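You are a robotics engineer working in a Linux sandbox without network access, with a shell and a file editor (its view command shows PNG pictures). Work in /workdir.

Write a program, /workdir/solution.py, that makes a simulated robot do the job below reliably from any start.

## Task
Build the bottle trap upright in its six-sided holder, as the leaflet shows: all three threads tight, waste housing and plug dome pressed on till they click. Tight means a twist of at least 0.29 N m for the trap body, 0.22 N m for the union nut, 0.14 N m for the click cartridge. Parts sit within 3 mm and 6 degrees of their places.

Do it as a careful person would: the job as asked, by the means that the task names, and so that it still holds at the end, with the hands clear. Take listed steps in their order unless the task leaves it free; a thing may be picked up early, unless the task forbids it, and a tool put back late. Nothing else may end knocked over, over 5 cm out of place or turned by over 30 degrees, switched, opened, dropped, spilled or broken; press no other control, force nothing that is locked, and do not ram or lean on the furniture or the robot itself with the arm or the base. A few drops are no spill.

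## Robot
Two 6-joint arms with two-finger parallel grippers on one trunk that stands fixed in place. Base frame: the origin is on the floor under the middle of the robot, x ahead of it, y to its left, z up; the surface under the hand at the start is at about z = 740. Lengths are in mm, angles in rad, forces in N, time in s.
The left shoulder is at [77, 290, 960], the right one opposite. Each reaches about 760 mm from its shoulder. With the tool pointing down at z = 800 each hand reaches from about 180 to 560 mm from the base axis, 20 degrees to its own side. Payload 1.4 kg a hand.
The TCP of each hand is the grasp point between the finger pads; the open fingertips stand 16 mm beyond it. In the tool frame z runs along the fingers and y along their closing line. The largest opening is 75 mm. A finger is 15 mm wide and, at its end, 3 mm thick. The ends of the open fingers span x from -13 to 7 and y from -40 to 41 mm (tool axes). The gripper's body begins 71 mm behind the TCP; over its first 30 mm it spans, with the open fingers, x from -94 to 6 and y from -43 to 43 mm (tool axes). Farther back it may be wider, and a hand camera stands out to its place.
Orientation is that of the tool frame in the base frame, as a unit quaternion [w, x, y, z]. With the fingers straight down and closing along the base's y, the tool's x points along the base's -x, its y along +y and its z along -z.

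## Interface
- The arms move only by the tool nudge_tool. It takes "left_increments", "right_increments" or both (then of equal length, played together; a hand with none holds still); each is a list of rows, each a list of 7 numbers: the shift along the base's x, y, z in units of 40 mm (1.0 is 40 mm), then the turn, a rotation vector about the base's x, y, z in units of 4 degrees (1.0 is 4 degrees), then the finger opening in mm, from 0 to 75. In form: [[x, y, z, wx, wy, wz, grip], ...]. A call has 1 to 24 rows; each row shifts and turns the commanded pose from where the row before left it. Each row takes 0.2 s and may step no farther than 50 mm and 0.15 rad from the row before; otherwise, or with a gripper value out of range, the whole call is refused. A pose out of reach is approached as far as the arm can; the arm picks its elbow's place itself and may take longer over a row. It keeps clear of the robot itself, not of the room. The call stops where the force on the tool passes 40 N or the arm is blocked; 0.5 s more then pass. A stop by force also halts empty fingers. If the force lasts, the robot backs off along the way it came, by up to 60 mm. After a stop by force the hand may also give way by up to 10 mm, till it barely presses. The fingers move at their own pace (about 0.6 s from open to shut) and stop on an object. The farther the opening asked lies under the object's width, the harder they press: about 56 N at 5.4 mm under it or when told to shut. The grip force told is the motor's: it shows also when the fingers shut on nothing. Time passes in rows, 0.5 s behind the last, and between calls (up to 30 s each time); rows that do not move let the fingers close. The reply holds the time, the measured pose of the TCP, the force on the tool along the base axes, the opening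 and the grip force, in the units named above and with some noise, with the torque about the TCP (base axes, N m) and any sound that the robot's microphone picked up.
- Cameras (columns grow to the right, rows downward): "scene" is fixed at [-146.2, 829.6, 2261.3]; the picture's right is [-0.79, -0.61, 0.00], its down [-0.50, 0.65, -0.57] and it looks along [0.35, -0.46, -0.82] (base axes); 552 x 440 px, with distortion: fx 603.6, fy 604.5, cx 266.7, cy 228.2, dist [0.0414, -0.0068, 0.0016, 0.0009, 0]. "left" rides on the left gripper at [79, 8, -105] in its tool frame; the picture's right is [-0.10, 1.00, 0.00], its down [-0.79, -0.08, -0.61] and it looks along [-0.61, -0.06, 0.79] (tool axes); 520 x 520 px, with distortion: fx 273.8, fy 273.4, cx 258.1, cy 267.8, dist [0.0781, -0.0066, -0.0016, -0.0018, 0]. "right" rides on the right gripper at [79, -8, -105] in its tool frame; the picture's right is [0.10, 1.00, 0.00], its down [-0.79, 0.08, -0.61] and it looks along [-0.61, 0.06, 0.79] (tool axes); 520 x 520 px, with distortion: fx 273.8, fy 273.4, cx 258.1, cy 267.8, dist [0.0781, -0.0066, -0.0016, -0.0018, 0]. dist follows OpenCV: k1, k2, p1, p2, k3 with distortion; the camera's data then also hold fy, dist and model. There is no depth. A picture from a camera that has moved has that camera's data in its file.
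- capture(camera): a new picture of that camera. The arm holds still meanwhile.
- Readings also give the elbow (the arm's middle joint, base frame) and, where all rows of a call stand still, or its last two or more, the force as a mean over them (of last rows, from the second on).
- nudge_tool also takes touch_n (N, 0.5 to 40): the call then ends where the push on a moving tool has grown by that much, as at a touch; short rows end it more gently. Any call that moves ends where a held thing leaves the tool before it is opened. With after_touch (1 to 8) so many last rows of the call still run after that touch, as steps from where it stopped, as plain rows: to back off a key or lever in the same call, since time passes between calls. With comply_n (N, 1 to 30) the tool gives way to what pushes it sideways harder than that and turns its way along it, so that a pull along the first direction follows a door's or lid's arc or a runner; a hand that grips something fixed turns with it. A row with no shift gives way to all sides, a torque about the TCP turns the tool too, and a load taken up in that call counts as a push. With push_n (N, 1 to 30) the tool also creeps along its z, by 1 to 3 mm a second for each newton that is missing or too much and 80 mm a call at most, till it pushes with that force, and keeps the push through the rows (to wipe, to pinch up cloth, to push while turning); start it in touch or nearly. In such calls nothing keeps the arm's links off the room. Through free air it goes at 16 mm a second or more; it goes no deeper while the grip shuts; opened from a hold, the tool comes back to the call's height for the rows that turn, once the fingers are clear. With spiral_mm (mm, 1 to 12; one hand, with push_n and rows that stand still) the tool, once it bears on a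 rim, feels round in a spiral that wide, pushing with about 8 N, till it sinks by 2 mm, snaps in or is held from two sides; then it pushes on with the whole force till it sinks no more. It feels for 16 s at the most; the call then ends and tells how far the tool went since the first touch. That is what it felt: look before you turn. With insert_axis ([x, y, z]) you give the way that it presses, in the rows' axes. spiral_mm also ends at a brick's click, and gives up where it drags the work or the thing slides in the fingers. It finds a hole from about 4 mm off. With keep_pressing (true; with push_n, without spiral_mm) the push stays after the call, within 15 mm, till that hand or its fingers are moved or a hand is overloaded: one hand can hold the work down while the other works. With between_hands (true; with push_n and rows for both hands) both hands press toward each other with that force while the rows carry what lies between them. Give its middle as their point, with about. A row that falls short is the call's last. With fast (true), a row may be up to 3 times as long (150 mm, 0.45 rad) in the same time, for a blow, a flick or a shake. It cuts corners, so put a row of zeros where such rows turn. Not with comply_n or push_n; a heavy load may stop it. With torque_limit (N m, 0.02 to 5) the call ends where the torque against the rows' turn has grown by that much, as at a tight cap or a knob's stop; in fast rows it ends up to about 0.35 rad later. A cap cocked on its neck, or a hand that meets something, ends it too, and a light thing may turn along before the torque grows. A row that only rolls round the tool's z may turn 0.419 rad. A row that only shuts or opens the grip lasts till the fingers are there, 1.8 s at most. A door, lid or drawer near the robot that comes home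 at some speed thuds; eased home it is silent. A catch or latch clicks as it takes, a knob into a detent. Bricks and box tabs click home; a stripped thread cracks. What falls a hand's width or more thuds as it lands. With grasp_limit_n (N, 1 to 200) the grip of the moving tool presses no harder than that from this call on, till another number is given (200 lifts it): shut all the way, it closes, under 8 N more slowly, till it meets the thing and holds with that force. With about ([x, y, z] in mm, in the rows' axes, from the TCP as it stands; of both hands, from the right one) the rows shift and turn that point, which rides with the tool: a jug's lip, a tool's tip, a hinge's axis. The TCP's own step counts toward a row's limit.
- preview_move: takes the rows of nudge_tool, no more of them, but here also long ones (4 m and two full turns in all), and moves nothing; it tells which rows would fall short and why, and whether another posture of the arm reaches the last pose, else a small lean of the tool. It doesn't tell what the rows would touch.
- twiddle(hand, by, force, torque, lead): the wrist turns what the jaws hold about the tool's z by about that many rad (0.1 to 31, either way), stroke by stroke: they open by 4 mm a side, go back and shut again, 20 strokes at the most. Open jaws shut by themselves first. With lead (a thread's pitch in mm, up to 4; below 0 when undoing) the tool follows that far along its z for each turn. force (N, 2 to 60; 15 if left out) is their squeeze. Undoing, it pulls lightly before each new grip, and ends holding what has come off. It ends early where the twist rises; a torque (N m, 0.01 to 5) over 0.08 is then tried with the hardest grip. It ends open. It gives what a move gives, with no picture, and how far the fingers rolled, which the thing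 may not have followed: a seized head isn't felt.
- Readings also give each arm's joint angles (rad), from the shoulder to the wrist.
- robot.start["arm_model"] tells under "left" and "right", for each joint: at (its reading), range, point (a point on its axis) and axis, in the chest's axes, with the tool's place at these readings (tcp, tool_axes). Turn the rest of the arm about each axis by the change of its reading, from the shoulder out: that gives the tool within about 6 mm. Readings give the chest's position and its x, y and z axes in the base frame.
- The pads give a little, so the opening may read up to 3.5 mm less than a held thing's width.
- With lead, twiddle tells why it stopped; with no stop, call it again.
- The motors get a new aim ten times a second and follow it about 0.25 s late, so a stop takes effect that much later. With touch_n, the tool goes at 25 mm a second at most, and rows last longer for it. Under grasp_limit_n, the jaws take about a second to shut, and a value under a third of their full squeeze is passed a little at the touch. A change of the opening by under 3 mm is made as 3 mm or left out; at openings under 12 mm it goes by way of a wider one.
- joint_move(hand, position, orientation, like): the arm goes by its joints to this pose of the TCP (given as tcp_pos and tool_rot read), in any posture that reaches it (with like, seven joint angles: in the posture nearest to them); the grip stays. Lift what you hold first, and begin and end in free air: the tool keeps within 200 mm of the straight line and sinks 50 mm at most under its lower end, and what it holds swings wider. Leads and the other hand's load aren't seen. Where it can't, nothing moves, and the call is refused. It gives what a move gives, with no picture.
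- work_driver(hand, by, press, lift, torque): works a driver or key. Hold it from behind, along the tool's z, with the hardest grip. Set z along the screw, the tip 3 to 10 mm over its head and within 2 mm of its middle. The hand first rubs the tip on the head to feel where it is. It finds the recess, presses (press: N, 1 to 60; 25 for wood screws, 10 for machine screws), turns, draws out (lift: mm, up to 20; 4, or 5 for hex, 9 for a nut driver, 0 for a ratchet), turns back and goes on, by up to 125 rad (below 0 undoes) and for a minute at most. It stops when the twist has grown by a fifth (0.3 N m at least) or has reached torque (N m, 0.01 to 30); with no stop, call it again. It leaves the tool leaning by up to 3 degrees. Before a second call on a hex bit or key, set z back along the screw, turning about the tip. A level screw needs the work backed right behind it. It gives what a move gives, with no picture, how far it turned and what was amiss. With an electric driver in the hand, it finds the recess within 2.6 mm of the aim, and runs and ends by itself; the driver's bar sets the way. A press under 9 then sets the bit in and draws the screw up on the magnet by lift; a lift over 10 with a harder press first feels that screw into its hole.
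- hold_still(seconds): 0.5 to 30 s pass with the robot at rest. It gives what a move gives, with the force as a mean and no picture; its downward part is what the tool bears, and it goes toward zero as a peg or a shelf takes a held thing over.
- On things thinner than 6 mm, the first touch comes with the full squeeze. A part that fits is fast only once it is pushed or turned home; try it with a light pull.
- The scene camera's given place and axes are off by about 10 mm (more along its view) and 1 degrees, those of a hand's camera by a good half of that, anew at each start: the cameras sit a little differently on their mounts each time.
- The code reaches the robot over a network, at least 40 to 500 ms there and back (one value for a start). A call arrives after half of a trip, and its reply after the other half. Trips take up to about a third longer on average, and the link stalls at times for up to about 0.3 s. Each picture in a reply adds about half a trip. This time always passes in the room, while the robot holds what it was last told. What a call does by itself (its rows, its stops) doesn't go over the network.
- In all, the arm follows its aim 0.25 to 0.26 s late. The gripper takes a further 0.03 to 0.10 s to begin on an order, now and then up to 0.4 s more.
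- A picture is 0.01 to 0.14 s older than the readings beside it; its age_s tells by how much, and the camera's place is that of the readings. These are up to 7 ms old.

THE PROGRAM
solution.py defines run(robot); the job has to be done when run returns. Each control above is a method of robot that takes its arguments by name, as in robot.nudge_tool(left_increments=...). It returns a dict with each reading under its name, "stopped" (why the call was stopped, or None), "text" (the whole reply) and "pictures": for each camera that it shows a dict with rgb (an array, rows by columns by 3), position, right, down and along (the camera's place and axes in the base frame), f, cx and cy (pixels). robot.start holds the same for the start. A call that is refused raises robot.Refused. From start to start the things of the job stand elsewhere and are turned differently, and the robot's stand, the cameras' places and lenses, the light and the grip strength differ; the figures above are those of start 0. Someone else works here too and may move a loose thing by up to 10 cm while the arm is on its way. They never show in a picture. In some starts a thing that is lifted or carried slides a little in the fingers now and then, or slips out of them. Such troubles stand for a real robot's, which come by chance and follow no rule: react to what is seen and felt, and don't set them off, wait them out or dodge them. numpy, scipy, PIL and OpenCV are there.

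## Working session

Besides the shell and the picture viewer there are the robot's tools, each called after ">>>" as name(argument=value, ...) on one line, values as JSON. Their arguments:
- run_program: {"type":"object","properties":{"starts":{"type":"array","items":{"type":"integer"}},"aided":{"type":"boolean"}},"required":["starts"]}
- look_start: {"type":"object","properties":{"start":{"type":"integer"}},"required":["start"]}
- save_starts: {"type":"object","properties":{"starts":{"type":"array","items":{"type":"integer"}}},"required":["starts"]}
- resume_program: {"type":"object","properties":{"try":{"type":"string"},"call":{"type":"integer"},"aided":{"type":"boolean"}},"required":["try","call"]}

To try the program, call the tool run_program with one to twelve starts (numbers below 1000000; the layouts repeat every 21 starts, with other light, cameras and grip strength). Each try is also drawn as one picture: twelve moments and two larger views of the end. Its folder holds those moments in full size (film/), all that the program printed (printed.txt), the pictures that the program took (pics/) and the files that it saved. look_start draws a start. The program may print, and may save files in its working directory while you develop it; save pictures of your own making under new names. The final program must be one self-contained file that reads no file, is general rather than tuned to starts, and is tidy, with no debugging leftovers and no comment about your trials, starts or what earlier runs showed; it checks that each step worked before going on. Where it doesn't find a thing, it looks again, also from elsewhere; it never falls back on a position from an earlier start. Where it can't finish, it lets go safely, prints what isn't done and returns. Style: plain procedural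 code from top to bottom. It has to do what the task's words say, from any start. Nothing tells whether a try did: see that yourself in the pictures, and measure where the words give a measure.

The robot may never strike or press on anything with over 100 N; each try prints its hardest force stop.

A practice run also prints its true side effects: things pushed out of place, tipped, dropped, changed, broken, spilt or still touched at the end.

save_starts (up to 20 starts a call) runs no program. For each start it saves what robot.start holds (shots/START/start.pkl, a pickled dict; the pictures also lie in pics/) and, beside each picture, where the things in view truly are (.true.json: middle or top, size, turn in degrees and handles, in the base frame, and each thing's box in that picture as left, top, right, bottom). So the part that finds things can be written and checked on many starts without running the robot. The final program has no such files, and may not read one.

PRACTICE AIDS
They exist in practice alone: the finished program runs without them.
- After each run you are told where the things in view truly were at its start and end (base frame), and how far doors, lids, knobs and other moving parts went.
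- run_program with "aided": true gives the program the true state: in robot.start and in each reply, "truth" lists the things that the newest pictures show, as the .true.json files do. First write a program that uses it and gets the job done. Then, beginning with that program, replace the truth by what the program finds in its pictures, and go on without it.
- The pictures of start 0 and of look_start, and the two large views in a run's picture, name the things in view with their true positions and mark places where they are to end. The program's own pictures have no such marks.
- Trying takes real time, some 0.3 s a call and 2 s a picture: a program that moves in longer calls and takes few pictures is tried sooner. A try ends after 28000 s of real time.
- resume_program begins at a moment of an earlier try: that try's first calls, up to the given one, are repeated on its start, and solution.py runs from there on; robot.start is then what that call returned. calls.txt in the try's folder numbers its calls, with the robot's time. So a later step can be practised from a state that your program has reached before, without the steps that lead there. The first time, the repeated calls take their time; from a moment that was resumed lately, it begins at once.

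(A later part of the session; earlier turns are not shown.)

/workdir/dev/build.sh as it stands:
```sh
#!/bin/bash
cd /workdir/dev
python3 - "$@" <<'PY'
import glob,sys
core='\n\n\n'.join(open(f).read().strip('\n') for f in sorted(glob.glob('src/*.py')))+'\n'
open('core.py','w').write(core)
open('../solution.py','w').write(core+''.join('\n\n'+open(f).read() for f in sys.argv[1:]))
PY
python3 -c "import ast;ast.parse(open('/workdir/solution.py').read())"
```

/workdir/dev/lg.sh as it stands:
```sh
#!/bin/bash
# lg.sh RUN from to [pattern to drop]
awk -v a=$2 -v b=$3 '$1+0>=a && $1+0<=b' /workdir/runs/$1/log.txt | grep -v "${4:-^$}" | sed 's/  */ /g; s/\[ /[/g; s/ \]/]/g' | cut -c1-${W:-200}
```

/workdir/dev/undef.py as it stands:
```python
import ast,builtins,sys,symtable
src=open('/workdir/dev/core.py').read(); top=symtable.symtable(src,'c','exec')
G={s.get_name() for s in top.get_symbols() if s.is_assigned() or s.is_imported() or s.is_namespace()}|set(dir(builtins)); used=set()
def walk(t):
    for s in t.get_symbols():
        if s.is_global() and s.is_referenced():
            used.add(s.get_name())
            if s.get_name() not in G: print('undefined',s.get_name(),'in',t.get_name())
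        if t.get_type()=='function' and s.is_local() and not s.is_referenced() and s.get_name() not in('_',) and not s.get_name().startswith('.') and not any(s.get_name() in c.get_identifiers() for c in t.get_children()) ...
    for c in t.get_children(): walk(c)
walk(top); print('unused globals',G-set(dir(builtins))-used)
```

```bash
cd /workdir/dev; export OMP_NUM_THREADS=1; ./sm.sh 055_start47; k=$(grep "===== put_in body" ../runs/055_start47/log.txt | head -1 | awk '{print $1}'); W=190 ./lg.sh 055_start47 $k $((k+110)) "reg " | sed 's/at \[[^]]*\] lag/lag/' | head -50
```

```text
055_start47 | 83 CUP mv:strainer l11 L s.74 | 160 SEAL s.54 PR l9 s.45 PR l9 s.50 PR l11 s.56 | 257 BODY mv:body miss@277 L s.53 840deg s.84 | 400 TUBE L s.74 | 458 WASHER L s.77 | 515 NUT L s.66 733deg s.73 | 641 HOUSING L click s.72 | 718 GASKET s.60 s.60 | 757 STRAINER !779 TR@779 | 779 STRAINER FIND@779 mv:strainer L FIND@816 miss@821 L s.66 s.65 s.64 s.65 TR@874 | 874 STRAINER L s.65 s.65 s.63 s.65 TR@930 | 930 STRAINER L s.66 | 973 CARTRIDGE l28 L s.65 oa 1469deg s.67 | 1172 DOME L click s.61 | END 1234 cpu184
 297 held body 0.50/174 [0.3 -0.4 0.5] [0. 1. 0.] gap 39.2 T[body [338.0, -242.0] yaw -125.0 tilt 92 z [776.0, 856.0]]
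 297 taken True gap 39.2
 297 ===== put_in body right t553 cpu97
 302 watch left [498. -165. 858.]
 304 see cup 0.68(0.59)/215 moved [0.1 0.1 0.] at [0.1 0.1 66.] lean [0.4 0.] T[cup [520.0, -300.0] yaw 150.0 tilt 0 z [748.0, 806.0]]
 304 see body 0.64(0.55)/383 moved [-0.9 -1.5 0.8] at [-2.1 -2.3 86.4] lean [-0.7 1.7] T[body [519.0, -293.0] yaw 77.0 tilt 2 z [824.0, 899.0]]
 309 see cup 0.64(0.59)/182 moved [-0.1 0.2 -0.1] at [-0. 0.3 65.9] lean [0.3 -0.1] T[cup [520.0, -300.0] yaw 150.0 tilt 0 z [748.0, 806.0]]
 309 see body 0.66(0.56)/385 moved [0.5 0.2 -0.5] at [1.4 0.2 75.3] lean [-0.4 -0.] T[body [523.0, -291.0] yaw 77.0 tilt 1 z [815.0, 888.0]]
 312 see cup 0.65(0.59)/187 moved [0. -0.1 -0.1] at [-0. 0.2 65.8] lean [0.3 -0.2] T[cup [520.0, -300.0] yaw 150.0 tilt 0 z [748.0, 806.0]]
 312 see body 0.67(0.56)/384 moved [0.6 -0.2 0.3] at [0.6 -0.1 73.7] lean [0.1 -0.4] T[body [522.0, -292.0] yaw 77.0 tilt 1 z [813.0, 886.0]]
 323 lowered 4.3 of 6.0 lag [-1.1 -0.3 -2.8] F [-2.5, -0.7, 5.3] T [-0.03, 0.26, -0.01] gap 39.1
 326 ===== check_seat body right t603 cpu100
 328 see body 0.53(0.44)/430 moved [-2.5 -0.3 1.1] at [-2.5 -0.3 99.1] lean [-3. -1.] T[body [520.0, -292.0] yaw 77.0 tilt 3 z [802.0, 878.0]]
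 328 SEAT body 0.53 [-2.5 -0.3 7.1] [-3. -1.]
 328 ===== tighten body t603 cpu101
 330 strokes [22. 60. -60.]
 360 send22 lag [-1.8 -3.2 -1.] F [-6.5, -1.1, -0.2] T [0.12, -0.03, 0.05] gap 40.0
 364 send21 lag [-2.8 -0.7 -2.] F [-4.5, -0.8, 0.9] T [0.02, -0.03, 0.08] gap 39.1
 368 send21 lag [-2.8 -1.2 -1.9] F [-4.8, -0.1, 1.2] T [-0.04, -0.04, 0.05] gap 39.8
 372 send21 lag [-3.4 -1.3 -1.3] F [-4.8, -0.9, 0.7] T [0.03, -0.13, 0.12] gap 39.4
 376 send21 lag [-2.8 -1.7 -1.4] F [-5.9, -0.6, 0.9] T [0.06, 0.01, 0.12] gap 39.7
 381 send42 lag [-3.3 -0.6 -2.1] F [-3.7, 0.2, 0.0] T [0.02, -0.09, 0.07] gap 39.6
 386 send42 lag [-3.4 -0.5 -2.9] F [5.4, 1.0, 4.6] T [0.01, 0.03, 0.05] gap 39.5
 391 send42 lag [0. 0. 0.] F [3.3, 0.2, 2.5] T [-0.03, 0.05, 0.04] gap 39.7
 392 send1 lag [-1.2 -1.3 -1.5] F [-1.6, 1.3, 2.4] T [-0.03, 0.09, 0.05] gap 39.7
 393 send1 lag [-1.4 -1.2 -1.5] F [-2.3, 0.2, 1.0] T [-0.05, 0.02, 0.3] gap 39.7
 394 send1 lag [-1.3 -0.9 -1.4] F [-2.0, 0.3, 1.8] T [-0.04, 0.12, 0.5] gap 39.7
 395 send1 lag [-1.9 -0.7 -1.6] F [-3.0, -0.3, 0.6] T [-0.12, -0.05, 0.67] gap 39.7
 396 send1 lag [-1.7 -0.9 -1.4] F [-0.6, 0.4, 1.0] T [-0.16, 0.04, 0.93] gap 39.7
 397 send1 lag [0.9 -0.6 -0.1] F [-5.7, 0.3, -0.4] T [0.03, 0.01, 0.11] gap 39.7
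 399 screwed body 840
 399 ===== check_seat body right t781 cpu104
 400 see body 0.84(0.84)/234 moved [0.5 0. -0.6] at [0.5 0. 91.4] lean [0.3 0.3] T[body [527.0, -305.0] yaw -31.0 tilt 0 z [796.0, 868.0]]
 400 SEAT body 0.84 [0.5 0. -0.6] [0.3 0.3]
 400 ===== build_in tube t781 cpu104
 400 direct tube 64 0.81
 400 take tube right 0 [30. 48. 0.] q2 0.98
 403 resting tube 14 0.66/138 [6.9 1. -1.] [0.2 0.1 0.] T[tube [613.0, 56.0] yaw 111.0 tilt 0 z [740.0, 840.0]]
 407 resting tube 4 0.58/100 [0.5 1.9 0.5] [0.1 0. 0.] T[tube [613.0, 56.0] yaw 111.0 tilt 0 z [740.0, 840.0]]
```

```bash
cd /workdir/dev; export OMP_NUM_THREADS=1; ./build.sh xlog.py; python3 undef.py | grep -v "unused local"; cp -r src /tmp/src_071; df -h /workdir | tail -1
```

```text
unused globals {'run'}
/dev/vda        252G  8.7G   73G  11% /
```

>>> run_program(starts=[96,108,109,110,111,112,113,114,115,116,118,119], aided=true)

```text
start 96: the program ran to its end; ended at 1585 s after 1114 calls; force stops 0; side effects: none; picture: runs/071_start96/film.png
truly, at the start (base frame, mm): trap cup middle [748.0, 271.0, 769.0], turned 23.0 degrees; cup seal middle [466.0, -161.0, 756.0], turned -91.0 degrees; dip tube middle [535.0, 270.0, 790.0], turned 67.0 degrees; cone washer middle [462.0, -244.0, 758.0], turned -90.0 degrees; basin gasket middle [364.0, -317.0, 744.0], turned -48.0 degrees; waste strainer middle [386.0, 41.0, 751.0], turned -151.0 degrees; trap body middle [340.0, 181.0, 766.0], turned -10.0 degrees; union nut middle [637.0, 61.0, 752.0], turned 164.0 degrees; waste housing middle [409.0, 378.0, 764.0], turned 4.0 degrees; click cartridge middle [389.0, -304.0, 759.0], turned -93.0 degrees; plug dome middle [576.0, -172.0, 751.0], turned -43.0 degrees
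truly, at the end (base frame, mm): trap cup middle [520.0, 0.0, 777.0], turned -31.0 degrees; dip tube middle [520.0, -1.0, 874.0], turned 30.0 degrees; basin gasket middle [520.0, 0.0, 956.0], turned 18.0 degrees; waste strainer middle [519.0, -1.0, 952.0], turned -140.0 degrees; trap body middle [520.0, -9.0, 832.0], turned -90.0 degrees; union nut middle [520.0, 0.0, 868.0], turned 158.0 degrees; waste housing middle [520.0, -1.0, 933.0], turned -44.0 degrees; click cartridge middle [520.0, -1.0, 955.0], turned -158.0 degrees; plug dome middle [520.0, -1.0, 987.0], turned -24.0 degrees
The trap is built.

start 108: the program ran to its end; ended at 1477 s after 582 calls; force stops 0; side effects: bt body on the floor; picture: runs/071_start108/film.png
truly, at the start (base frame, mm): trap cup middle [386.0, -95.0, 769.0], turned 112.0 degrees; cup seal middle [356.0, -299.0, 756.0], turned -138.0 degrees; dip tube middle [588.0, -27.0, 790.0], turned 158.0 degrees; cone washer middle [304.0, -354.0, 758.0], turned -135.0 degrees; basin gasket middle [626.0, -97.0, 744.0], turned -161.0 degrees; waste strainer middle [438.0, -432.0, 751.0], turned 71.0 degrees; trap body middle [686.0, -160.0, 766.0], turned -142.0 degrees; union nut middle [402.0, -204.0, 752.0], turned -18.0 degrees; waste housing middle [711.0, -22.0, 764.0], turned 124.0 degrees; click cartridge middle [501.0, -279.0, 759.0], turned -12.0 degrees; plug dome middle [382.0, -580.0, 751.0], turned 154.0 degrees; leaflet middle [751.0, -384.0, 873.0], turned -126.0 degrees
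truly, at the end (base frame, mm): trap cup middle [510.0, -226.0, 777.0], turned 105.0 degrees; cup seal middle [511.0, -226.0, 794.0], turned -174.0 degrees; dip tube middle [588.0, -27.0, 790.0], turned 158.0 degrees; cone washer middle [304.0, -354.0, 758.0], turned -135.0 degrees; basin gasket middle [626.0, -97.0, 744.0], turned -161.0 degrees; waste strainer middle [438.0, -432.0, 751.0], turned 71.0 degrees; union nut middle [402.0, -204.0, 752.0], turned -18.0 degrees; waste housing middle [711.0, -22.0, 764.0], turned 124.0 degrees; click cartridge middle [364.0, 38.0, 751.0], turned 63.0 degrees; plug dome middle [382.0, -580.0, 751.0], turned 154.0 degrees
the body isn't to be found: trying again
the body isn't to be found: trying again
the body isn't to be found: trying again
the body isn't to be found: trying again
the body isn't to be found: trying again
Stopped, as the body isn't to be found. Not done: body, tube, washer, nut, housing, gasket, strainer, cartridge, dome

start 109: the program ran to its end; ended at 2009 s after 1161 calls; force stops 0; side effects: none; picture: runs/071_start109/film.png
truly, at the start (base frame, mm): trap cup middle [582.0, 220.0, 769.0], turned -92.0 degrees; cup seal middle [465.0, -67.0, 756.0], turned -90.0 degrees; dip tube middle [535.0, 350.0, 790.0], turned 80.0 degrees; cone washer middle [461.0, -156.0, 758.0], turned -90.0 degrees; basin gasket middle [565.0, -330.0, 744.0], turned -114.0 degrees; waste strainer middle [386.0, 62.0, 751.0], turned -11.0 degrees; trap body middle [376.0, 333.0, 766.0], turned -132.0 degrees; union nut middle [645.0, 116.0, 752.0], turned 27.0 degrees; waste housing middle [482.0, 447.0, 764.0], turned -172.0 degrees; click cartridge middle [638.0, -213.0, 751.0],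 turned 82.0 degrees; plug dome middle [599.0, -86.0, 751.0], turned -59.0 degrees
truly, at the end (base frame, mm): trap cup middle [499.0, 91.0, 791.0], turned -52.0 degrees; dip tube middle [418.0, 37.0, 777.0], turned 145.0 degrees; basin gasket middle [350.0, -9.0, 769.0], turned -51.0 degrees; waste strainer middle [193.0, -101.0, 751.0], turned -128.0 degrees; trap body middle [459.0, 55.0, 779.0], turned -52.0 degrees; union nut middle [424.0, 41.0, 777.0], turned -94.0 degrees; waste housing middle [370.0, 5.0, 771.0], turned 121.0 degrees; click cartridge middle [278.0, -204.0, 751.0], turned -52.0 degrees; plug dome middle [599.0, -86.0, 751.0], turned -59.0 degrees
the strainer slipped out of the fingers: trying again
the cartridge slipped out of the fingers: trying again
the cartridge doesn't show over the strainer: trying again
the cartridge doesn't show over the strainer: trying again
the cartridge doesn't show over the strainer: trying again
the cartridge doesn't show over the strainer: trying again
Stopped, as the cartridge doesn't show over the strainer. Not done: cartridge, dome

start 110: the program ran to its end; ended at 1618 s after 1164 calls; force stops 0; side effects: none; picture: runs/071_start110/film.png
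truly, at the start (base frame, mm): trap cup middle [475.0, -46.0, 769.0], turned -173.0 degrees; cup seal middle [465.0, -467.0, 756.0], turned -90.0 degrees; dip tube middle [613.0, 56.0, 790.0], turned 111.0 degrees; cone washer middle [461.0, -548.0, 758.0], turned -91.0 degrees; basin gasket middle [496.0, -399.0, 744.0], turned -138.0 degrees; waste strainer middle [606.0, -340.0, 751.0], turned -37.0 degrees; trap body middle [349.0, -246.0, 766.0], turned -126.0 degrees; union nut middle [368.0, -114.0, 752.0], turned -121.0 degrees; waste housing middle [614.0, -137.0, 764.0], turned -87.0 degrees; click cartridge middle [352.0, -328.0, 751.0], turned 168.0 degrees; plug dome middle [600.0, -479.0, 751.0], turned 100.0 degrees
truly, at the end (base frame, mm): trap cup middle [520.0, -300.0, 777.0], turned 148.0 degrees; cup seal middle [520.0, -299.0, 794.0], turned 2.0 degrees; dip tube middle [520.0, -301.0, 874.0], turned 76.0 degrees; basin gasket middle [520.0, -301.0, 956.0], turned 170.0 degrees; waste strainer middle [520.0, -301.0, 952.0], turned -105.0 degrees; trap body middle [520.0, -309.0, 832.0], turned -92.0 degrees; union nut middle [520.0, -300.0, 868.0], turned -159.0 degrees; waste housing middle [520.0, -301.0, 933.0], turned -105.0 degrees; click cartridge middle [520.0, -301.0, 955.0], turned -153.0 degrees; plug dome middle [520.0, -301.0, 987.0], turned 116.0 degrees
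The trap is built.

start 111: the program ran to its end; ended at 1652 s after 1076 calls; force stops 0; side effects: none; picture: runs/071_start111/film.png
truly, at the start (base frame, mm): trap cup middle [423.0, 323.0, 769.0], turned 143.0 degrees; cup seal middle [465.0, -217.0, 756.0], turned -90.0 degrees; dip tube middle [541.0, 202.0, 790.0], turned -17.0 degrees; cone washer middle [465.0, -285.0, 758.0], turned -90.0 degrees; basin gasket middle [306.0, -375.0, 744.0], turned -24.0 degrees; waste strainer middle [486.0, -496.0, 751.0], turned 85.0 degrees; trap body middle [622.0, 280.0, 766.0], turned -111.0 degrees; union nut middle [398.0, -103.0, 752.0], turned -11.0 degrees; waste housing middle [501.0, 125.0, 764.0], turned 10.0 degrees; click cartridge middle [552.0, -179.0, 751.0], turned 142.0 degrees; plug dome middle [656.0, -409.0, 751.0], turned 177.0 degrees
truly, at the end (base frame, mm): trap cup middle [520.0, -50.0, 777.0], turned 89.0 degrees; dip tube middle [520.0, -50.0, 874.0], turned -50.0 degrees; basin gasket middle [520.0, -49.0, 956.0], turned -34.0 degrees; waste strainer middle [520.0, -50.0, 952.0], turned 135.0 degrees; trap body middle [520.0, -58.0, 832.0], turned -92.0 degrees; union nut middle [520.0, -50.0, 868.0], turned -17.0 degrees; waste housing middle [520.0, -50.0, 933.0], turned -10.0 degrees; click cartridge middle [520.0, -50.0, 955.0], turned -180.0 degrees; plug dome middle [520.0, -50.0, 987.0], turned -137.0 degrees
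The trap is built.

start 112: the program ran to its end; ended at 1802 s after 1152 calls; force stops 0; side effects: none; picture: runs/071_start112/film.png
truly, at the start (base frame, mm): trap cup middle [608.0, 56.0, 769.0], turned -25.0 degrees; cup seal middle [465.0, -117.0, 756.0], turned -90.0 degrees; dip tube middle [674.0, 326.0, 790.0], turned -163.0 degrees; cone washer middle [465.0, -185.0, 758.0], turned -90.0 degrees; basin gasket middle [301.0, -336.0, 744.0], turned 102.0 degrees; waste strainer middle [310.0, -229.0, 751.0], turned 171.0 degrees; trap body middle [458.0, 218.0, 766.0], turned 78.0 degrees; union nut middle [655.0, 511.0, 752.0], turned -8.0 degrees; waste housing middle [401.0, 313.0, 764.0], turned -43.0 degrees; click cartridge middle [517.0, -237.0, 753.0], turned 35.0 degrees; plug dome middle [599.0, -217.0, 751.0], turned -65.0 degrees
truly, at the end (base frame, mm): trap cup middle [521.0, 50.0, 777.0], turned -30.0 degrees; dip tube middle [521.0, 50.0, 874.0], turned 160.0 degrees; basin gasket middle [520.0, 50.0, 956.0], turned -158.0 degrees; waste strainer middle [521.0, 50.0, 952.0], turned -167.0 degrees; trap body middle [521.0, 42.0, 832.0], turned -90.0 degrees; union nut middle [521.0, 50.0, 868.0], turned -53.0 degrees; waste housing middle [521.0, 50.0, 933.0], turned -76.0 degrees; click cartridge middle [521.0, 50.0, 955.0], turned -152.0 degrees; plug dome middle [521.0, 50.0, 987.0], turned -107.0 degrees
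The trap is built.

start 113: the program ran to its end; ended at 1613 s after 1018 calls; force stops 0; side effects: none; picture: runs/071_start113/film.png
truly, at the start (base frame, mm): trap cup middle [455.0, 152.0, 769.0], turned 176.0 degrees; cup seal middle [465.0, -267.0, 756.0], turned -90.0 degrees; dip tube middle [610.0, 33.0, 790.0], turned 149.0 degrees; cone washer middle [465.0, -335.0, 758.0], turned -90.0 degrees; basin gasket middle [626.0, -143.0, 744.0], turned 111.0 degrees; waste strainer middle [579.0, -257.0, 751.0], turned 128.0 degrees; trap body middle [329.0, 227.0, 766.0], turned -176.0 degrees; union nut middle [332.0, -91.0, 752.0], turned 150.0 degrees; waste housing middle [646.0, 179.0, 764.0], turned 34.0 degrees; click cartridge middle [341.0, -212.0, 751.0], turned 105.0 degrees; plug dome middle [376.0, -508.0, 751.0], turned 77.0 degrees
truly, at the end (base frame, mm): trap cup middle [520.0, -100.0, 777.0], turned 150.0 degrees; dip tube middle [520.0, -101.0, 874.0], turned 132.0 degrees; basin gasket middle [519.0, -101.0, 956.0], turned 114.0 degrees; waste strainer middle [519.0, -101.0, 952.0], turned 144.0 degrees; trap body middle [520.0, -109.0, 832.0], turned -90.0 degrees; union nut middle [520.0, -100.0, 868.0], turned 143.0 degrees; waste housing middle [520.0, -101.0, 933.0], turned -65.0 degrees; click cartridge middle [520.0, -101.0, 955.0], turned -171.0 degrees; plug dome middle [520.0, -101.0, 987.0], turned 132.0 degrees
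The trap is built.

start 114: the program ran to its end; ended at 1609 s after 1038 calls; force stops 0; side effects: none; picture: runs/071_start114/film.png
truly, at the start (base frame, mm): trap cup middle [362.0, 163.0, 769.0], turned -175.0 degrees; cup seal middle [470.0, -62.0, 756.0], turned -95.0 degrees; dip tube middle [588.0, 248.0, 790.0], turned -116.0 degrees; cone washer middle [464.0, -142.0, 758.0], turned -94.0 degrees; basin gasket middle [703.0, -251.0, 744.0], turned -15.0 degrees; waste strainer middle [615.0, 162.0, 751.0], turned 172.0 degrees; trap body middle [498.0, 329.0, 766.0], turned 106.0 degrees; union nut middle [389.0, 471.0, 752.0], turned -122.0 degrees; waste housing middle [520.0, 455.0, 764.0], turned 14.0 degrees; click cartridge middle [509.0, 31.0, 759.0], turned 168.0 degrees; plug dome middle [619.0, -26.0, 751.0], turned -5.0 degrees
truly, at the end (base frame, mm): trap cup middle [521.0, 100.0, 777.0], turned -150.0 degrees; dip tube middle [521.0, 100.0, 874.0], turned -153.0 degrees; basin gasket middle [521.0, 100.0, 956.0], turned 27.0 degrees; waste strainer middle [521.0, 100.0, 952.0], turned 160.0 degrees; trap body middle [520.0, 91.0, 832.0], turned -93.0 degrees; union nut middle [521.0, 100.0, 868.0], turned 175.0 degrees; waste housing middle [521.0, 100.0, 932.0], turned -26.0 degrees; click cartridge middle [521.0, 100.0, 955.0], turned -173.0 degrees; plug dome middle [522.0, 100.0, 987.0], turned -11.0 degrees
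The trap is built.

start 115: the program ran to its end; ended at 1476 s after 1062 calls; force stops 0; side effects: none; picture: runs/071_start115/film.png
truly, at the start (base frame, mm): trap cup middle [409.0, 144.0, 769.0], turned 0.0 degrees; cup seal middle [465.0, -67.0, 756.0], turned -90.0 degrees; dip tube middle [450.0, 490.0, 790.0], turned 126.0 degrees; cone washer middle [464.0, -146.0, 758.0], turned -94.0 degrees; basin gasket middle [580.0, 222.0, 744.0], turned -67.0 degrees; waste strainer middle [304.0, -155.0, 751.0], turned -145.0 degrees; trap body middle [399.0, 356.0, 766.0], turned -52.0 degrees; union nut middle [480.0, 259.0, 752.0], turned -167.0 degrees; waste housing middle [516.0, 377.0, 764.0], turned 66.0 degrees; click cartridge middle [674.0, -302.0, 751.0], turned 10.0 degrees; plug dome middle [587.0, -36.0, 751.0], turned 156.0 degrees
truly, at the end (base frame, mm): trap cup middle [521.0, 100.0, 777.0], turned 30.0 degrees; dip tube middle [521.0, 100.0, 874.0], turned 66.0 degrees; basin gasket middle [521.0, 99.0, 956.0], turned -76.0 degrees; waste strainer middle [521.0, 99.0, 952.0], turned -114.0 degrees; trap body middle [520.0, 91.0, 832.0], turned -92.0 degrees; union nut middle [521.0, 100.0, 868.0], turned 168.0 degrees; waste housing middle [521.0, 100.0, 932.0], turned 24.0 degrees; click cartridge middle [521.0, 100.0, 955.0], turned -172.0 degrees; plug dome middle [521.0, 100.0, 987.0], turned 164.0 degrees
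The trap is built.

start 116: the program ran to its end; ended at 2009 s after 1254 calls; force stops 0; side effects: none; picture: runs/071_start116/film.png
truly, at the start (base frame, mm): trap cup middle [369.0, 216.0, 769.0], turned 171.0 degrees; cup seal middle [462.0, -67.0, 756.0], turned -90.0 degrees; dip tube middle [387.0, 143.0, 790.0], turned 171.0 degrees; cone washer middle [468.0, -145.0, 758.0], turned -87.0 degrees; basin gasket middle [622.0, 115.0, 744.0], turned -2.0 degrees; waste strainer middle [614.0, -210.0, 751.0], turned 157.0 degrees; trap body middle [478.0, 366.0, 766.0], turned -168.0 degrees; union nut middle [613.0, 220.0, 752.0], turned 40.0 degrees; click cartridge middle [342.0, -73.0, 751.0], turned 173.0 degrees; plug dome middle [478.0, -349.0, 751.0], turned -82.0 degrees
truly, at the end (base frame, mm): trap cup middle [520.0, 100.0, 777.0], turned 150.0 degrees; dip tube middle [519.0, 100.0, 874.0], turned 176.0 degrees; basin gasket middle [520.0, 101.0, 956.0], turned 16.0 degrees; waste strainer middle [520.0, 99.0, 952.0], turned 169.0 degrees; trap body middle [519.0, 91.0, 832.0], turned -93.0 degrees; union nut middle [520.0, 100.0, 868.0], turned 14.0 degrees; waste housing middle [519.0, 100.0, 933.0], turned 104.0 degrees; click cartridge middle [519.0, 100.0, 955.0], turned -138.0 degrees; plug dome middle [519.0, 100.0, 987.0], turned -60.0 degrees
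the cartridge doesn't get tight: trying again
The trap is built.

start 118: the program ran to its end; ended at 1757 s after 1117 calls; force stops 0; side effects: none; picture: runs/071_start118/film.png
truly, at the start (base frame, mm): trap cup middle [456.0, -204.0, 769.0], turned -33.0 degrees; cup seal middle [515.0, -317.0, 756.0], turned -90.0 degrees; dip tube middle [527.0, 190.0, 790.0], turned -65.0 degrees; cone washer middle [515.0, -385.0, 758.0], turned -90.0 degrees; basin gasket middle [468.0, -11.0, 744.0], turned 20.0 degrees; waste strainer middle [399.0, -449.0, 751.0], turned 21.0 degrees; trap body middle [615.0, -6.0, 766.0], turned -22.0 degrees; union nut middle [430.0, 257.0, 752.0], turned -60.0 degrees; waste housing middle [435.0, 155.0, 764.0], turned 42.0 degrees; click cartridge middle [314.0, -336.0, 751.0], turned 84.0 degrees; plug dome middle [672.0, -327.0, 751.0], turned 174.0 degrees
truly, at the end (base frame, mm): trap cup middle [570.0, -150.0, 777.0], turned -31.0 degrees; dip tube middle [570.0, -151.0, 874.0], turned -97.0 degrees; basin gasket middle [570.0, -150.0, 956.0], turned -2.0 degrees; waste strainer middle [570.0, -151.0, 952.0], turned 61.0 degrees; trap body middle [570.0, -158.0, 832.0], turned -94.0 degrees; union nut middle [570.0, -150.0, 868.0], turned -106.0 degrees; waste housing middle [570.0, -151.0, 932.0], turned 10.0 degrees; click cartridge middle [570.0, -151.0, 955.0], turned 169.0 degrees; plug dome middle [570.0, -151.0, 987.0], turned -175.0 degrees
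The trap is built.

start 119: the program ran to its end; ended at 892 s after 624 calls; force stops 0; side effects: none; picture: runs/071_start119/film.png
truly, at the start (base frame, mm): trap cup middle [359.0, 132.0, 769.0], turned -26.0 degrees; cup seal middle [462.0, -61.0, 756.0], turned -92.0 degrees; dip tube middle [460.0, 485.0, 790.0], turned -129.0 degrees; cone washer middle [465.0, -135.0, 758.0], turned -90.0 degrees; basin gasket middle [669.0, -235.0, 744.0], turned 137.0 degrees; waste strainer middle [583.0, -170.0, 751.0], turned 90.0 degrees; trap body middle [520.0, 277.0, 766.0], turned 152.0 degrees; union nut middle [654.0, 381.0, 752.0], turned -98.0 degrees; waste housing middle [544.0, 430.0, 764.0], turned 10.0 degrees; click cartridge middle [435.0, -354.0, 751.0], turned -174.0 degrees; plug dome middle [326.0, -179.0, 751.0], turned 114.0 degrees
truly, at the end (base frame, mm): trap cup middle [618.0, 274.0, 769.0], turned -170.0 degrees; dip tube middle [460.0, 485.0, 790.0], turned -129.0 degrees; cone washer middle [465.0, -135.0, 758.0], turned -90.0 degrees; basin gasket middle [669.0, -235.0, 744.0], turned 137.0 degrees; waste strainer middle [583.0, -170.0, 751.0], turned 90.0 degrees; trap body middle [619.0, 217.0, 766.0], turned -171.0 degrees; union nut middle [654.0, 381.0, 752.0], turned -98.0 degrees; waste housing middle [544.0, 430.0, 764.0], turned 10.0 degrees; click cartridge middle [435.0, -354.0, 751.0], turned -174.0 degrees; plug dome middle [326.0, -179.0, 751.0], turned 114.0 degrees
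the body doesn't get tight: trying again
the body doesn't get tight: trying again
the body doesn't get tight: trying again
Stopped, as the body doesn't get tight. Not done: body, tube, washer, nut, housing, gasket, strainer, cartridge, dome
```

```bash
cd /workdir/dev; export OMP_NUM_THREADS=1; ./sm.sh 071_start{96,108,109,110,111,112,113,114,115,116,118,119}
```

```text
071_start96 | 85 CUP mv:cartridge L l6 l6 L s.63 | 227 SEAL s.56 s.56 | 264 BODY mv:body miss@279 mv:body L L s.61 733deg s.59 | 423 TUBE L s.57 | 487 WASHER L s.70 | 553 NUT L s.71 732deg s.77 | 683 HOUSING L click s.60 | 751 GASKET s.60 s.60 | 793 STRAINER l2 L s.65 | 849 CARTRIDGE l23 L s.63 1456deg s.52 | 1034 DOME L click s.55 | END 1114 cpu183
071_start108 | 85 CUP mv:cartridge l10 L s.75 | 174 SEAL s.48 s.47 | 218 BODY mv:body l10 mv:body l9 !298 FIND@303 TR@354 | 354 BODY FIND@354 TR@399 | 399 BODY FIND@399 TR@443 | 443 BODY FIND@443 TR@487 | 487 BODY FIND@487 TR@535 | 535 BODY FIND@535 TR@580 | END 582 cpu1036
071_start109 | 86 CUP L s.72 | 139 SEAL s.49 s.50 | 176 BODY mv:body miss@195 mv:body miss@216 mv:body l10 L s.62 742deg s.68 | 365 TUBE L s.55 | 423 WASHER L s.75 | 480 NUT L s.65 736deg s.73 | 604 HOUSING L click s.60 | 676 GASKET s.58 s.58 | 735 STRAINER !751 TR@751 | 751 STRAINER FIND@751 mv:strainer miss@818 L s.41 | 861 CARTRIDGE mv:cartridge L !909 TR@909 | 909 CARTRIDGE FIND@909 l-9 TR@958 !961 l6 | 977 CARTRIDGE TR@1004 L | 1023 CARTRIDGE mv:cartridge L TR@1066 l11 | 1086 CARTRIDGE TR@1101 l8 | 1120 CARTRIDGE miss@1126 TR@1142 l9 | END 1161 cpu291
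071_start110 | 84 CUP L s.68 | 135 SEAL s.64 s.65 | 179 BODY mv:body miss@201 mv:body l10 L s.73 736deg s.65 | 329 TUBE L s.67 | 402 WASHER l8 L s.64 | 477 NUT l20 l51 l21 l20 L s.61 740deg s.71 | 700 HOUSING L click s.63 | 779 GASKET s.51 s.52 | 820 STRAINER L s.60 | 866 CARTRIDGE mv:cartridge L L s.69 1499deg s.65 | 1093 DOME L click s.57 | END 1164 cpu177
071_start111 | 85 CUP L s.72 | 134 SEAL s.53 s.55 | 168 BODY mv:body miss@181 mv:body miss@194 mv:body miss@218 mv:body miss@231 mv:body l11 L s.67 735deg s.53 | 360 TUBE L s.53 | 420 WASHER L s.71 | 478 NUT l60 L s.65 733deg s.76 | 651 HOUSING L click s.61 | 710 GASKET s.63 s.62 | 748 STRAINER L s.63 | 796 CARTRIDGE mv:cartridge L L s.57 1459deg s.63 | 1008 DOME L click s.53 | END 1076 cpu181
071_start112 | 85 CUP L s.76 | 138 SEAL s.62 s.62 | 182 BODY mv:body l11 mv:body miss@235 mv:body l8 L s.70 738deg s.70 | 387 TUBE L s.66 | 445 WASHER L s.71 | 494 NUT L s.67 737deg s.75 | 627 HOUSING L click s.60 | 698 GASKET s.54 s.55 | 742 STRAINER L s.60 | 801 CARTRIDGE mv:cartridge L L s.67 1494deg s.68 | 1033 DOME mv:dome l8 L click s.50 | END 1152 cpu157
071_start113 | 86 CUP L s.74 | 136 SEAL s.55 s.54 | 183 BODY mv:body miss@201 mv:body L L s.72 733deg s.67 | 349 TUBE L s.64 | 412 WASHER L s.74 | 472 NUT L s.66 734deg s.70 | 582 HOUSING mv:housing L L click s.70 | 686 GASKET s.64 s.63 | 733 STRAINER L s.66 | 786 CARTRIDGE L s.61 1477deg s.81 | 958 DOME L click s.57 | END 1018 cpu161
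071_start114 | 85 CUP mv:cartridge l10 L s.79 | 167 SEAL s.57 s.56 | 206 BODY mv:body l8 mv:body l10 L s.75 738deg s.65 | 372 TUBE L s.56 | 422 WASHER L s.78 | 474 NUT l22 L s.71 742deg s.68 | 622 HOUSING L click s.67 | 695 GASKET s.50 s.50 | 742 STRAINER L s.66 | 796 CARTRIDGE L s.74 1462deg s.66 | 957 DOME L click s.48 | END 1038 cpu165
071_start115 | 85 CUP L s.73 | 128 SEAL s.50 s.51 | 166 BODY mv:body miss@183 mv:body l7 L s.60 745deg s.72 | 326 TUBE l6 L s.54 | 407 WASHER L s.76 | 470 NUT L s.62 737deg s.73 | 605 HOUSING L click s.56 | 667 GASKET s.64 s.65 | 712 STRAINER L s.61 | 754 CARTRIDGE mv:cartridge l11 l21 L s.54 1461deg s.64 | 992 DOME L click s.47 | END 1062 cpu182
071_start116 | 86 CUP L s.72 | 146 SEAL s.50 s.51 | 189 BODY mv:body l11 L s.59 734deg s.83 | 338 TUBE L s.56 | 391 WASHER L s.72 | 451 NUT L s.64 736deg s.76 | 580 HOUSING L click s.61 | 656 GASKET s.57 s.57 | 696 STRAINER L s.59 | 750 CARTRIDGE l22 L s.64 !861 !1057 TR@1068 464deg s.79 | 1139 DOME mv:dome l7 L click s.45 | END 1254 cpu178
071_start118 | 117 CUP FIND@117 L s.79 | 173 SEAL s.64 s.64 | 215 BODY mv:body L mv:body miss@269 mv:body l10 L s.73 746deg s.55 | 417 TUBE L s.76 | 481 WASHER L s.78 | 548 NUT L s.74 744deg s.75 | 684 HOUSING L click s.70 | 752 GASKET s.56 s.60 | 802 STRAINER L s.64 | 863 CARTRIDGE L s.71 1459deg s.65 | 1035 DOME L click s.60 | END 1117 cpu261
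071_start119 | 85 CUP L s.72 | 122 SEAL s.52 s.52 | 162 BODY mv:body l9 mv:body miss@215 mv:body L FIND@255 miss@265 L s.63 TR@410 TR@479 TR@553 TR@623 | END 624 cpu162
```

```bash
cd /workdir/dev; export OMP_NUM_THREADS=1; W=170 ./lg.sh 071_start111 168 262 "reg \|see \|direct\|====="; echo; for r in 96:264:280 109:176:217 110:179:202 113:183:202 115:166:184 112:220:236 118:250:270 119:200:216; do IFS=: read s a b <<< $r; echo "-- $s"; W=150 ./lg.sh 071_start$s $a $b "reg \|see \|direct\|=====\|move \|resting body 14" | grep -B2 "taken False" ; done
```

```text
 168 SEAT seal 0.55 [-0.1 -0.1 0.5] [-0. 0.8]
 168 move body 0.94 [360. 320. 740.]
 168 take body left 0 [104. -48. 0.] q2 1.69
 172 resting body 14 0.70/285 [0.3 -0.3 -0.3] [0.2 -0.2 -0.1] T[body [622.0, 280.0] yaw -111.0 tilt 92 z [725.0, 806.0]]
 177 resting body 4 0.67/278 [0.2 0. -0.8] [0.3 0.7 0.3] T[body [622.0, 280.0] yaw -111.0 tilt 92 z [725.0, 806.0]]
 181 taken False gap 58.8
 181 move body 0.63 [480. 320. 740.]
 181 take body left 0 [81. -54. 0.] q2 1.73
 183 resting body 14 0.75/265 [-0.6 0.7 2.8] [1.3 -1.4 -0.3] T[body [622.0, 279.0] yaw -111.0 tilt 92 z [725.0, 808.0]]
 187 resting body 4 0.65/242 [0.8 -2.7 -1.9] [-1.3 0.6 -1.4] T[body [623.0, 278.0] yaw -112.0 tilt 92 z [725.0, 806.0]]
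 190 resting body 4 0.63/245 [0.1 0.1 0.1] [-0.1 -0.1 0.1] T[body [623.0, 278.0] yaw -112.0 tilt 92 z [725.0, 806.0]]
 194 taken False gap 58.7
 194 move body 0.63 [320. 200. 740.]
 194 take body left 0 [129. -54. 0.] q2 1.22
 196 resting body 14 0.71/284 [-0.4 -2.8 1.2] [1.4 -0.8 -0.8] T[body [623.0, 278.0] yaw -113.0 tilt 92 z [725.0, 808.0]]
 205 resting body 4 0.61/254 [0.8 1.9 -1.4] [-1.2 1. 1.6] T[body [624.0, 278.0] yaw -112.0 tilt 92 z [725.0, 806.0]]
 208 resting body 4 0.61/264 [0.3 1. 0.5] [-0.3 0.1 0.1] T[body [623.0, 278.0] yaw -111.0 tilt 92 z [725.0, 806.0]]
 218 taken False gap 58.7
 218 move body 0.56 [360. 200. 740.]
 218 take body left 0 [105. -42. 0.] q2 1.79
 220 resting body 14 0.69/291 [1.1 -3.2 1.2] [1.8 -1. -1.1] T[body [625.0, 276.0] yaw -113.0 tilt 92 z [725.0, 808.0]]
 225 resting body 4 0.64/254 [0.7 -1. -2.3] [0.9 0.5 0.1] T[body [625.0, 275.0] yaw -113.0 tilt 92 z [725.0, 806.0]]
 227 resting body 4 0.63/255 [0.2 -0.2 0.1] [0.2 -0.2 -0.2] T[body [625.0, 275.0] yaw -113.0 tilt 92 z [725.0, 806.0]]
 231 taken False gap 59.0
 231 move body 0.40 [320. 80. 740.]
 231 take body left 0 [84. -54. 0.] q2 1.72
 233 resting body 14 0.77/267 [-0.3 2.6 0.5] [-3. 0.7 -0.5] T[body [626.0, 276.0] yaw -113.0 tilt 92 z [725.0, 806.0]]
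 237 resting body 4 0.62/246 [0.3 -1.4 0.1] [0.2 -0. -0.1] T[body [626.0, 276.0] yaw -113.0 tilt 92 z [725.0, 806.0]]
 247 held body 0.56/181 [-4.1 0. 3.4] [-0. -0.5 -0.1] gap 40.1 T[body [607.0, 277.0] yaw -112.0 tilt 92 z [773.0, 853.0]]
 247 taken True gap 40.1
 258 lowered 10.8 of 14.0 at [322.4 84.3 814.3] lag [0.3 1.3 -2.9] F [-3.0, 0.2, 3.2] T [0.05, -0.03, -0.03] gap 40.0
 262 resting body 20 0.70/271 [-0.2 -1.3 1.3] [0. 0.1 0.5] T[body [329.0, 77.0] yaw -14.0 tilt 0 z [740.0, 812.0]]
 262 take body right 0 [90. 30. 0.] q2 1.80

-- 96
 272 resting body 4 0.59/277 [-1.4 1.7 -0.5] [-0.1 0.1 -0.1] T[body [340.0, 181.0] yaw -10.0 tilt 92 z [725.0, 806.0]]
 275 resting body 4 0.60/276 [0.5 0.2 -0.2] [0.2 0.1 -0.4] T[body [340.0, 181.0] yaw -10.0 tilt 92 z [725.0, 806.0]]
 279 taken False gap 59.0
-- 109
 176 take body left 0 [104. -42. 0.] q2 2.54
 189 resting body 4 0.70/256 [0.8 0.4 -1.4] [0.3 1.1 0.5] T[body [376.0, 333.0] yaw -132.0 tilt 92 z [725.0, 806.0]]
 195 taken False gap 59.0
--
 204 resting body 4 0.69/269 [2.1 0.9 -2.3] [-0.8 2. 0.7] T[body [378.0, 331.0] yaw -131.0 tilt 92 z [725.0, 806.0]]
 211 resting body 4 0.67/264 [0.1 -0.8 0.3] [-0.1 -0. -0.2] T[body [378.0, 331.0] yaw -131.0 tilt 92 z [725.0, 806.0]]
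 216 taken False gap 59.3
-- 110
 191 resting body 4 0.66/264 [0.2 -2.2 -0.3] [0.2 0.6 -0.2] T[body [349.0, -246.0] yaw -126.0 tilt 92 z [725.0, 806.0]]
 197 resting body 4 0.62/257 [0.3 0. -0.5] [0.1 -0.1 0.1] T[body [349.0, -246.0] yaw -126.0 tilt 92 z [725.0, 806.0]]
 201 taken False gap 58.8
-- 113
 183 take body left 0 [104. -54. 0.] q2 2.34
 195 resting body 4 0.57/261 [0.6 -0.7 -0.4] [-0.4 -0.6 0.] T[body [329.0, 227.0] yaw -176.0 tilt 92 z [725.0, 806.0]]
 201 taken False gap 59.4
-- 115
 166 take body left 0 [105. -54. 0.] q2 2.61
 176 resting body 4 0.66/256 [0.7 0.5 -1.3] [-0.5 0.6 0.1] T[body [399.0, 356.0] yaw -52.0 tilt 92 z [725.0, 806.0]]
 183 taken False gap 59.4
-- 112
 226 resting body 4 0.49/278 [-1. 1.9 -1.2] [-0.5 0.5 0.3] T[body [327.0, -3.0] yaw -25.0 tilt 92 z [725.0, 806.0]]
 229 resting body 4 0.49/278 [-0.5 0.4 -0.2] [0. 0.4 0.3] T[body [327.0, -3.0] yaw -25.0 tilt 92 z [725.0, 806.0]]
 235 taken False gap 59.2
-- 118
 252 take body right 0 [107. -54. 0.] q2 2.25
 259 resting body 4 0.56/258 [-0.7 1.6 -0.8] [-1.2 -0.6 0.1] T[body [333.0, 33.0] yaw -15.0 tilt 92 z [725.0, 808.0]]
 269 taken False gap 58.9
-- 119
 206 resting body 4 0.54/258 [-1.5 1.6 -1.3] [-0. -1.9 -0.] T[body [330.0, 80.0] yaw 5.0 tilt 92 z [725.0, 806.0]]
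 210 resting body 4 0.51/259 [-0.2 1. 0.6] [0.7 -0. -0.1] T[body [330.0, 80.0] yaw 5.0 tilt 92 z [725.0, 806.0]]
 215 taken False gap 58.6
```

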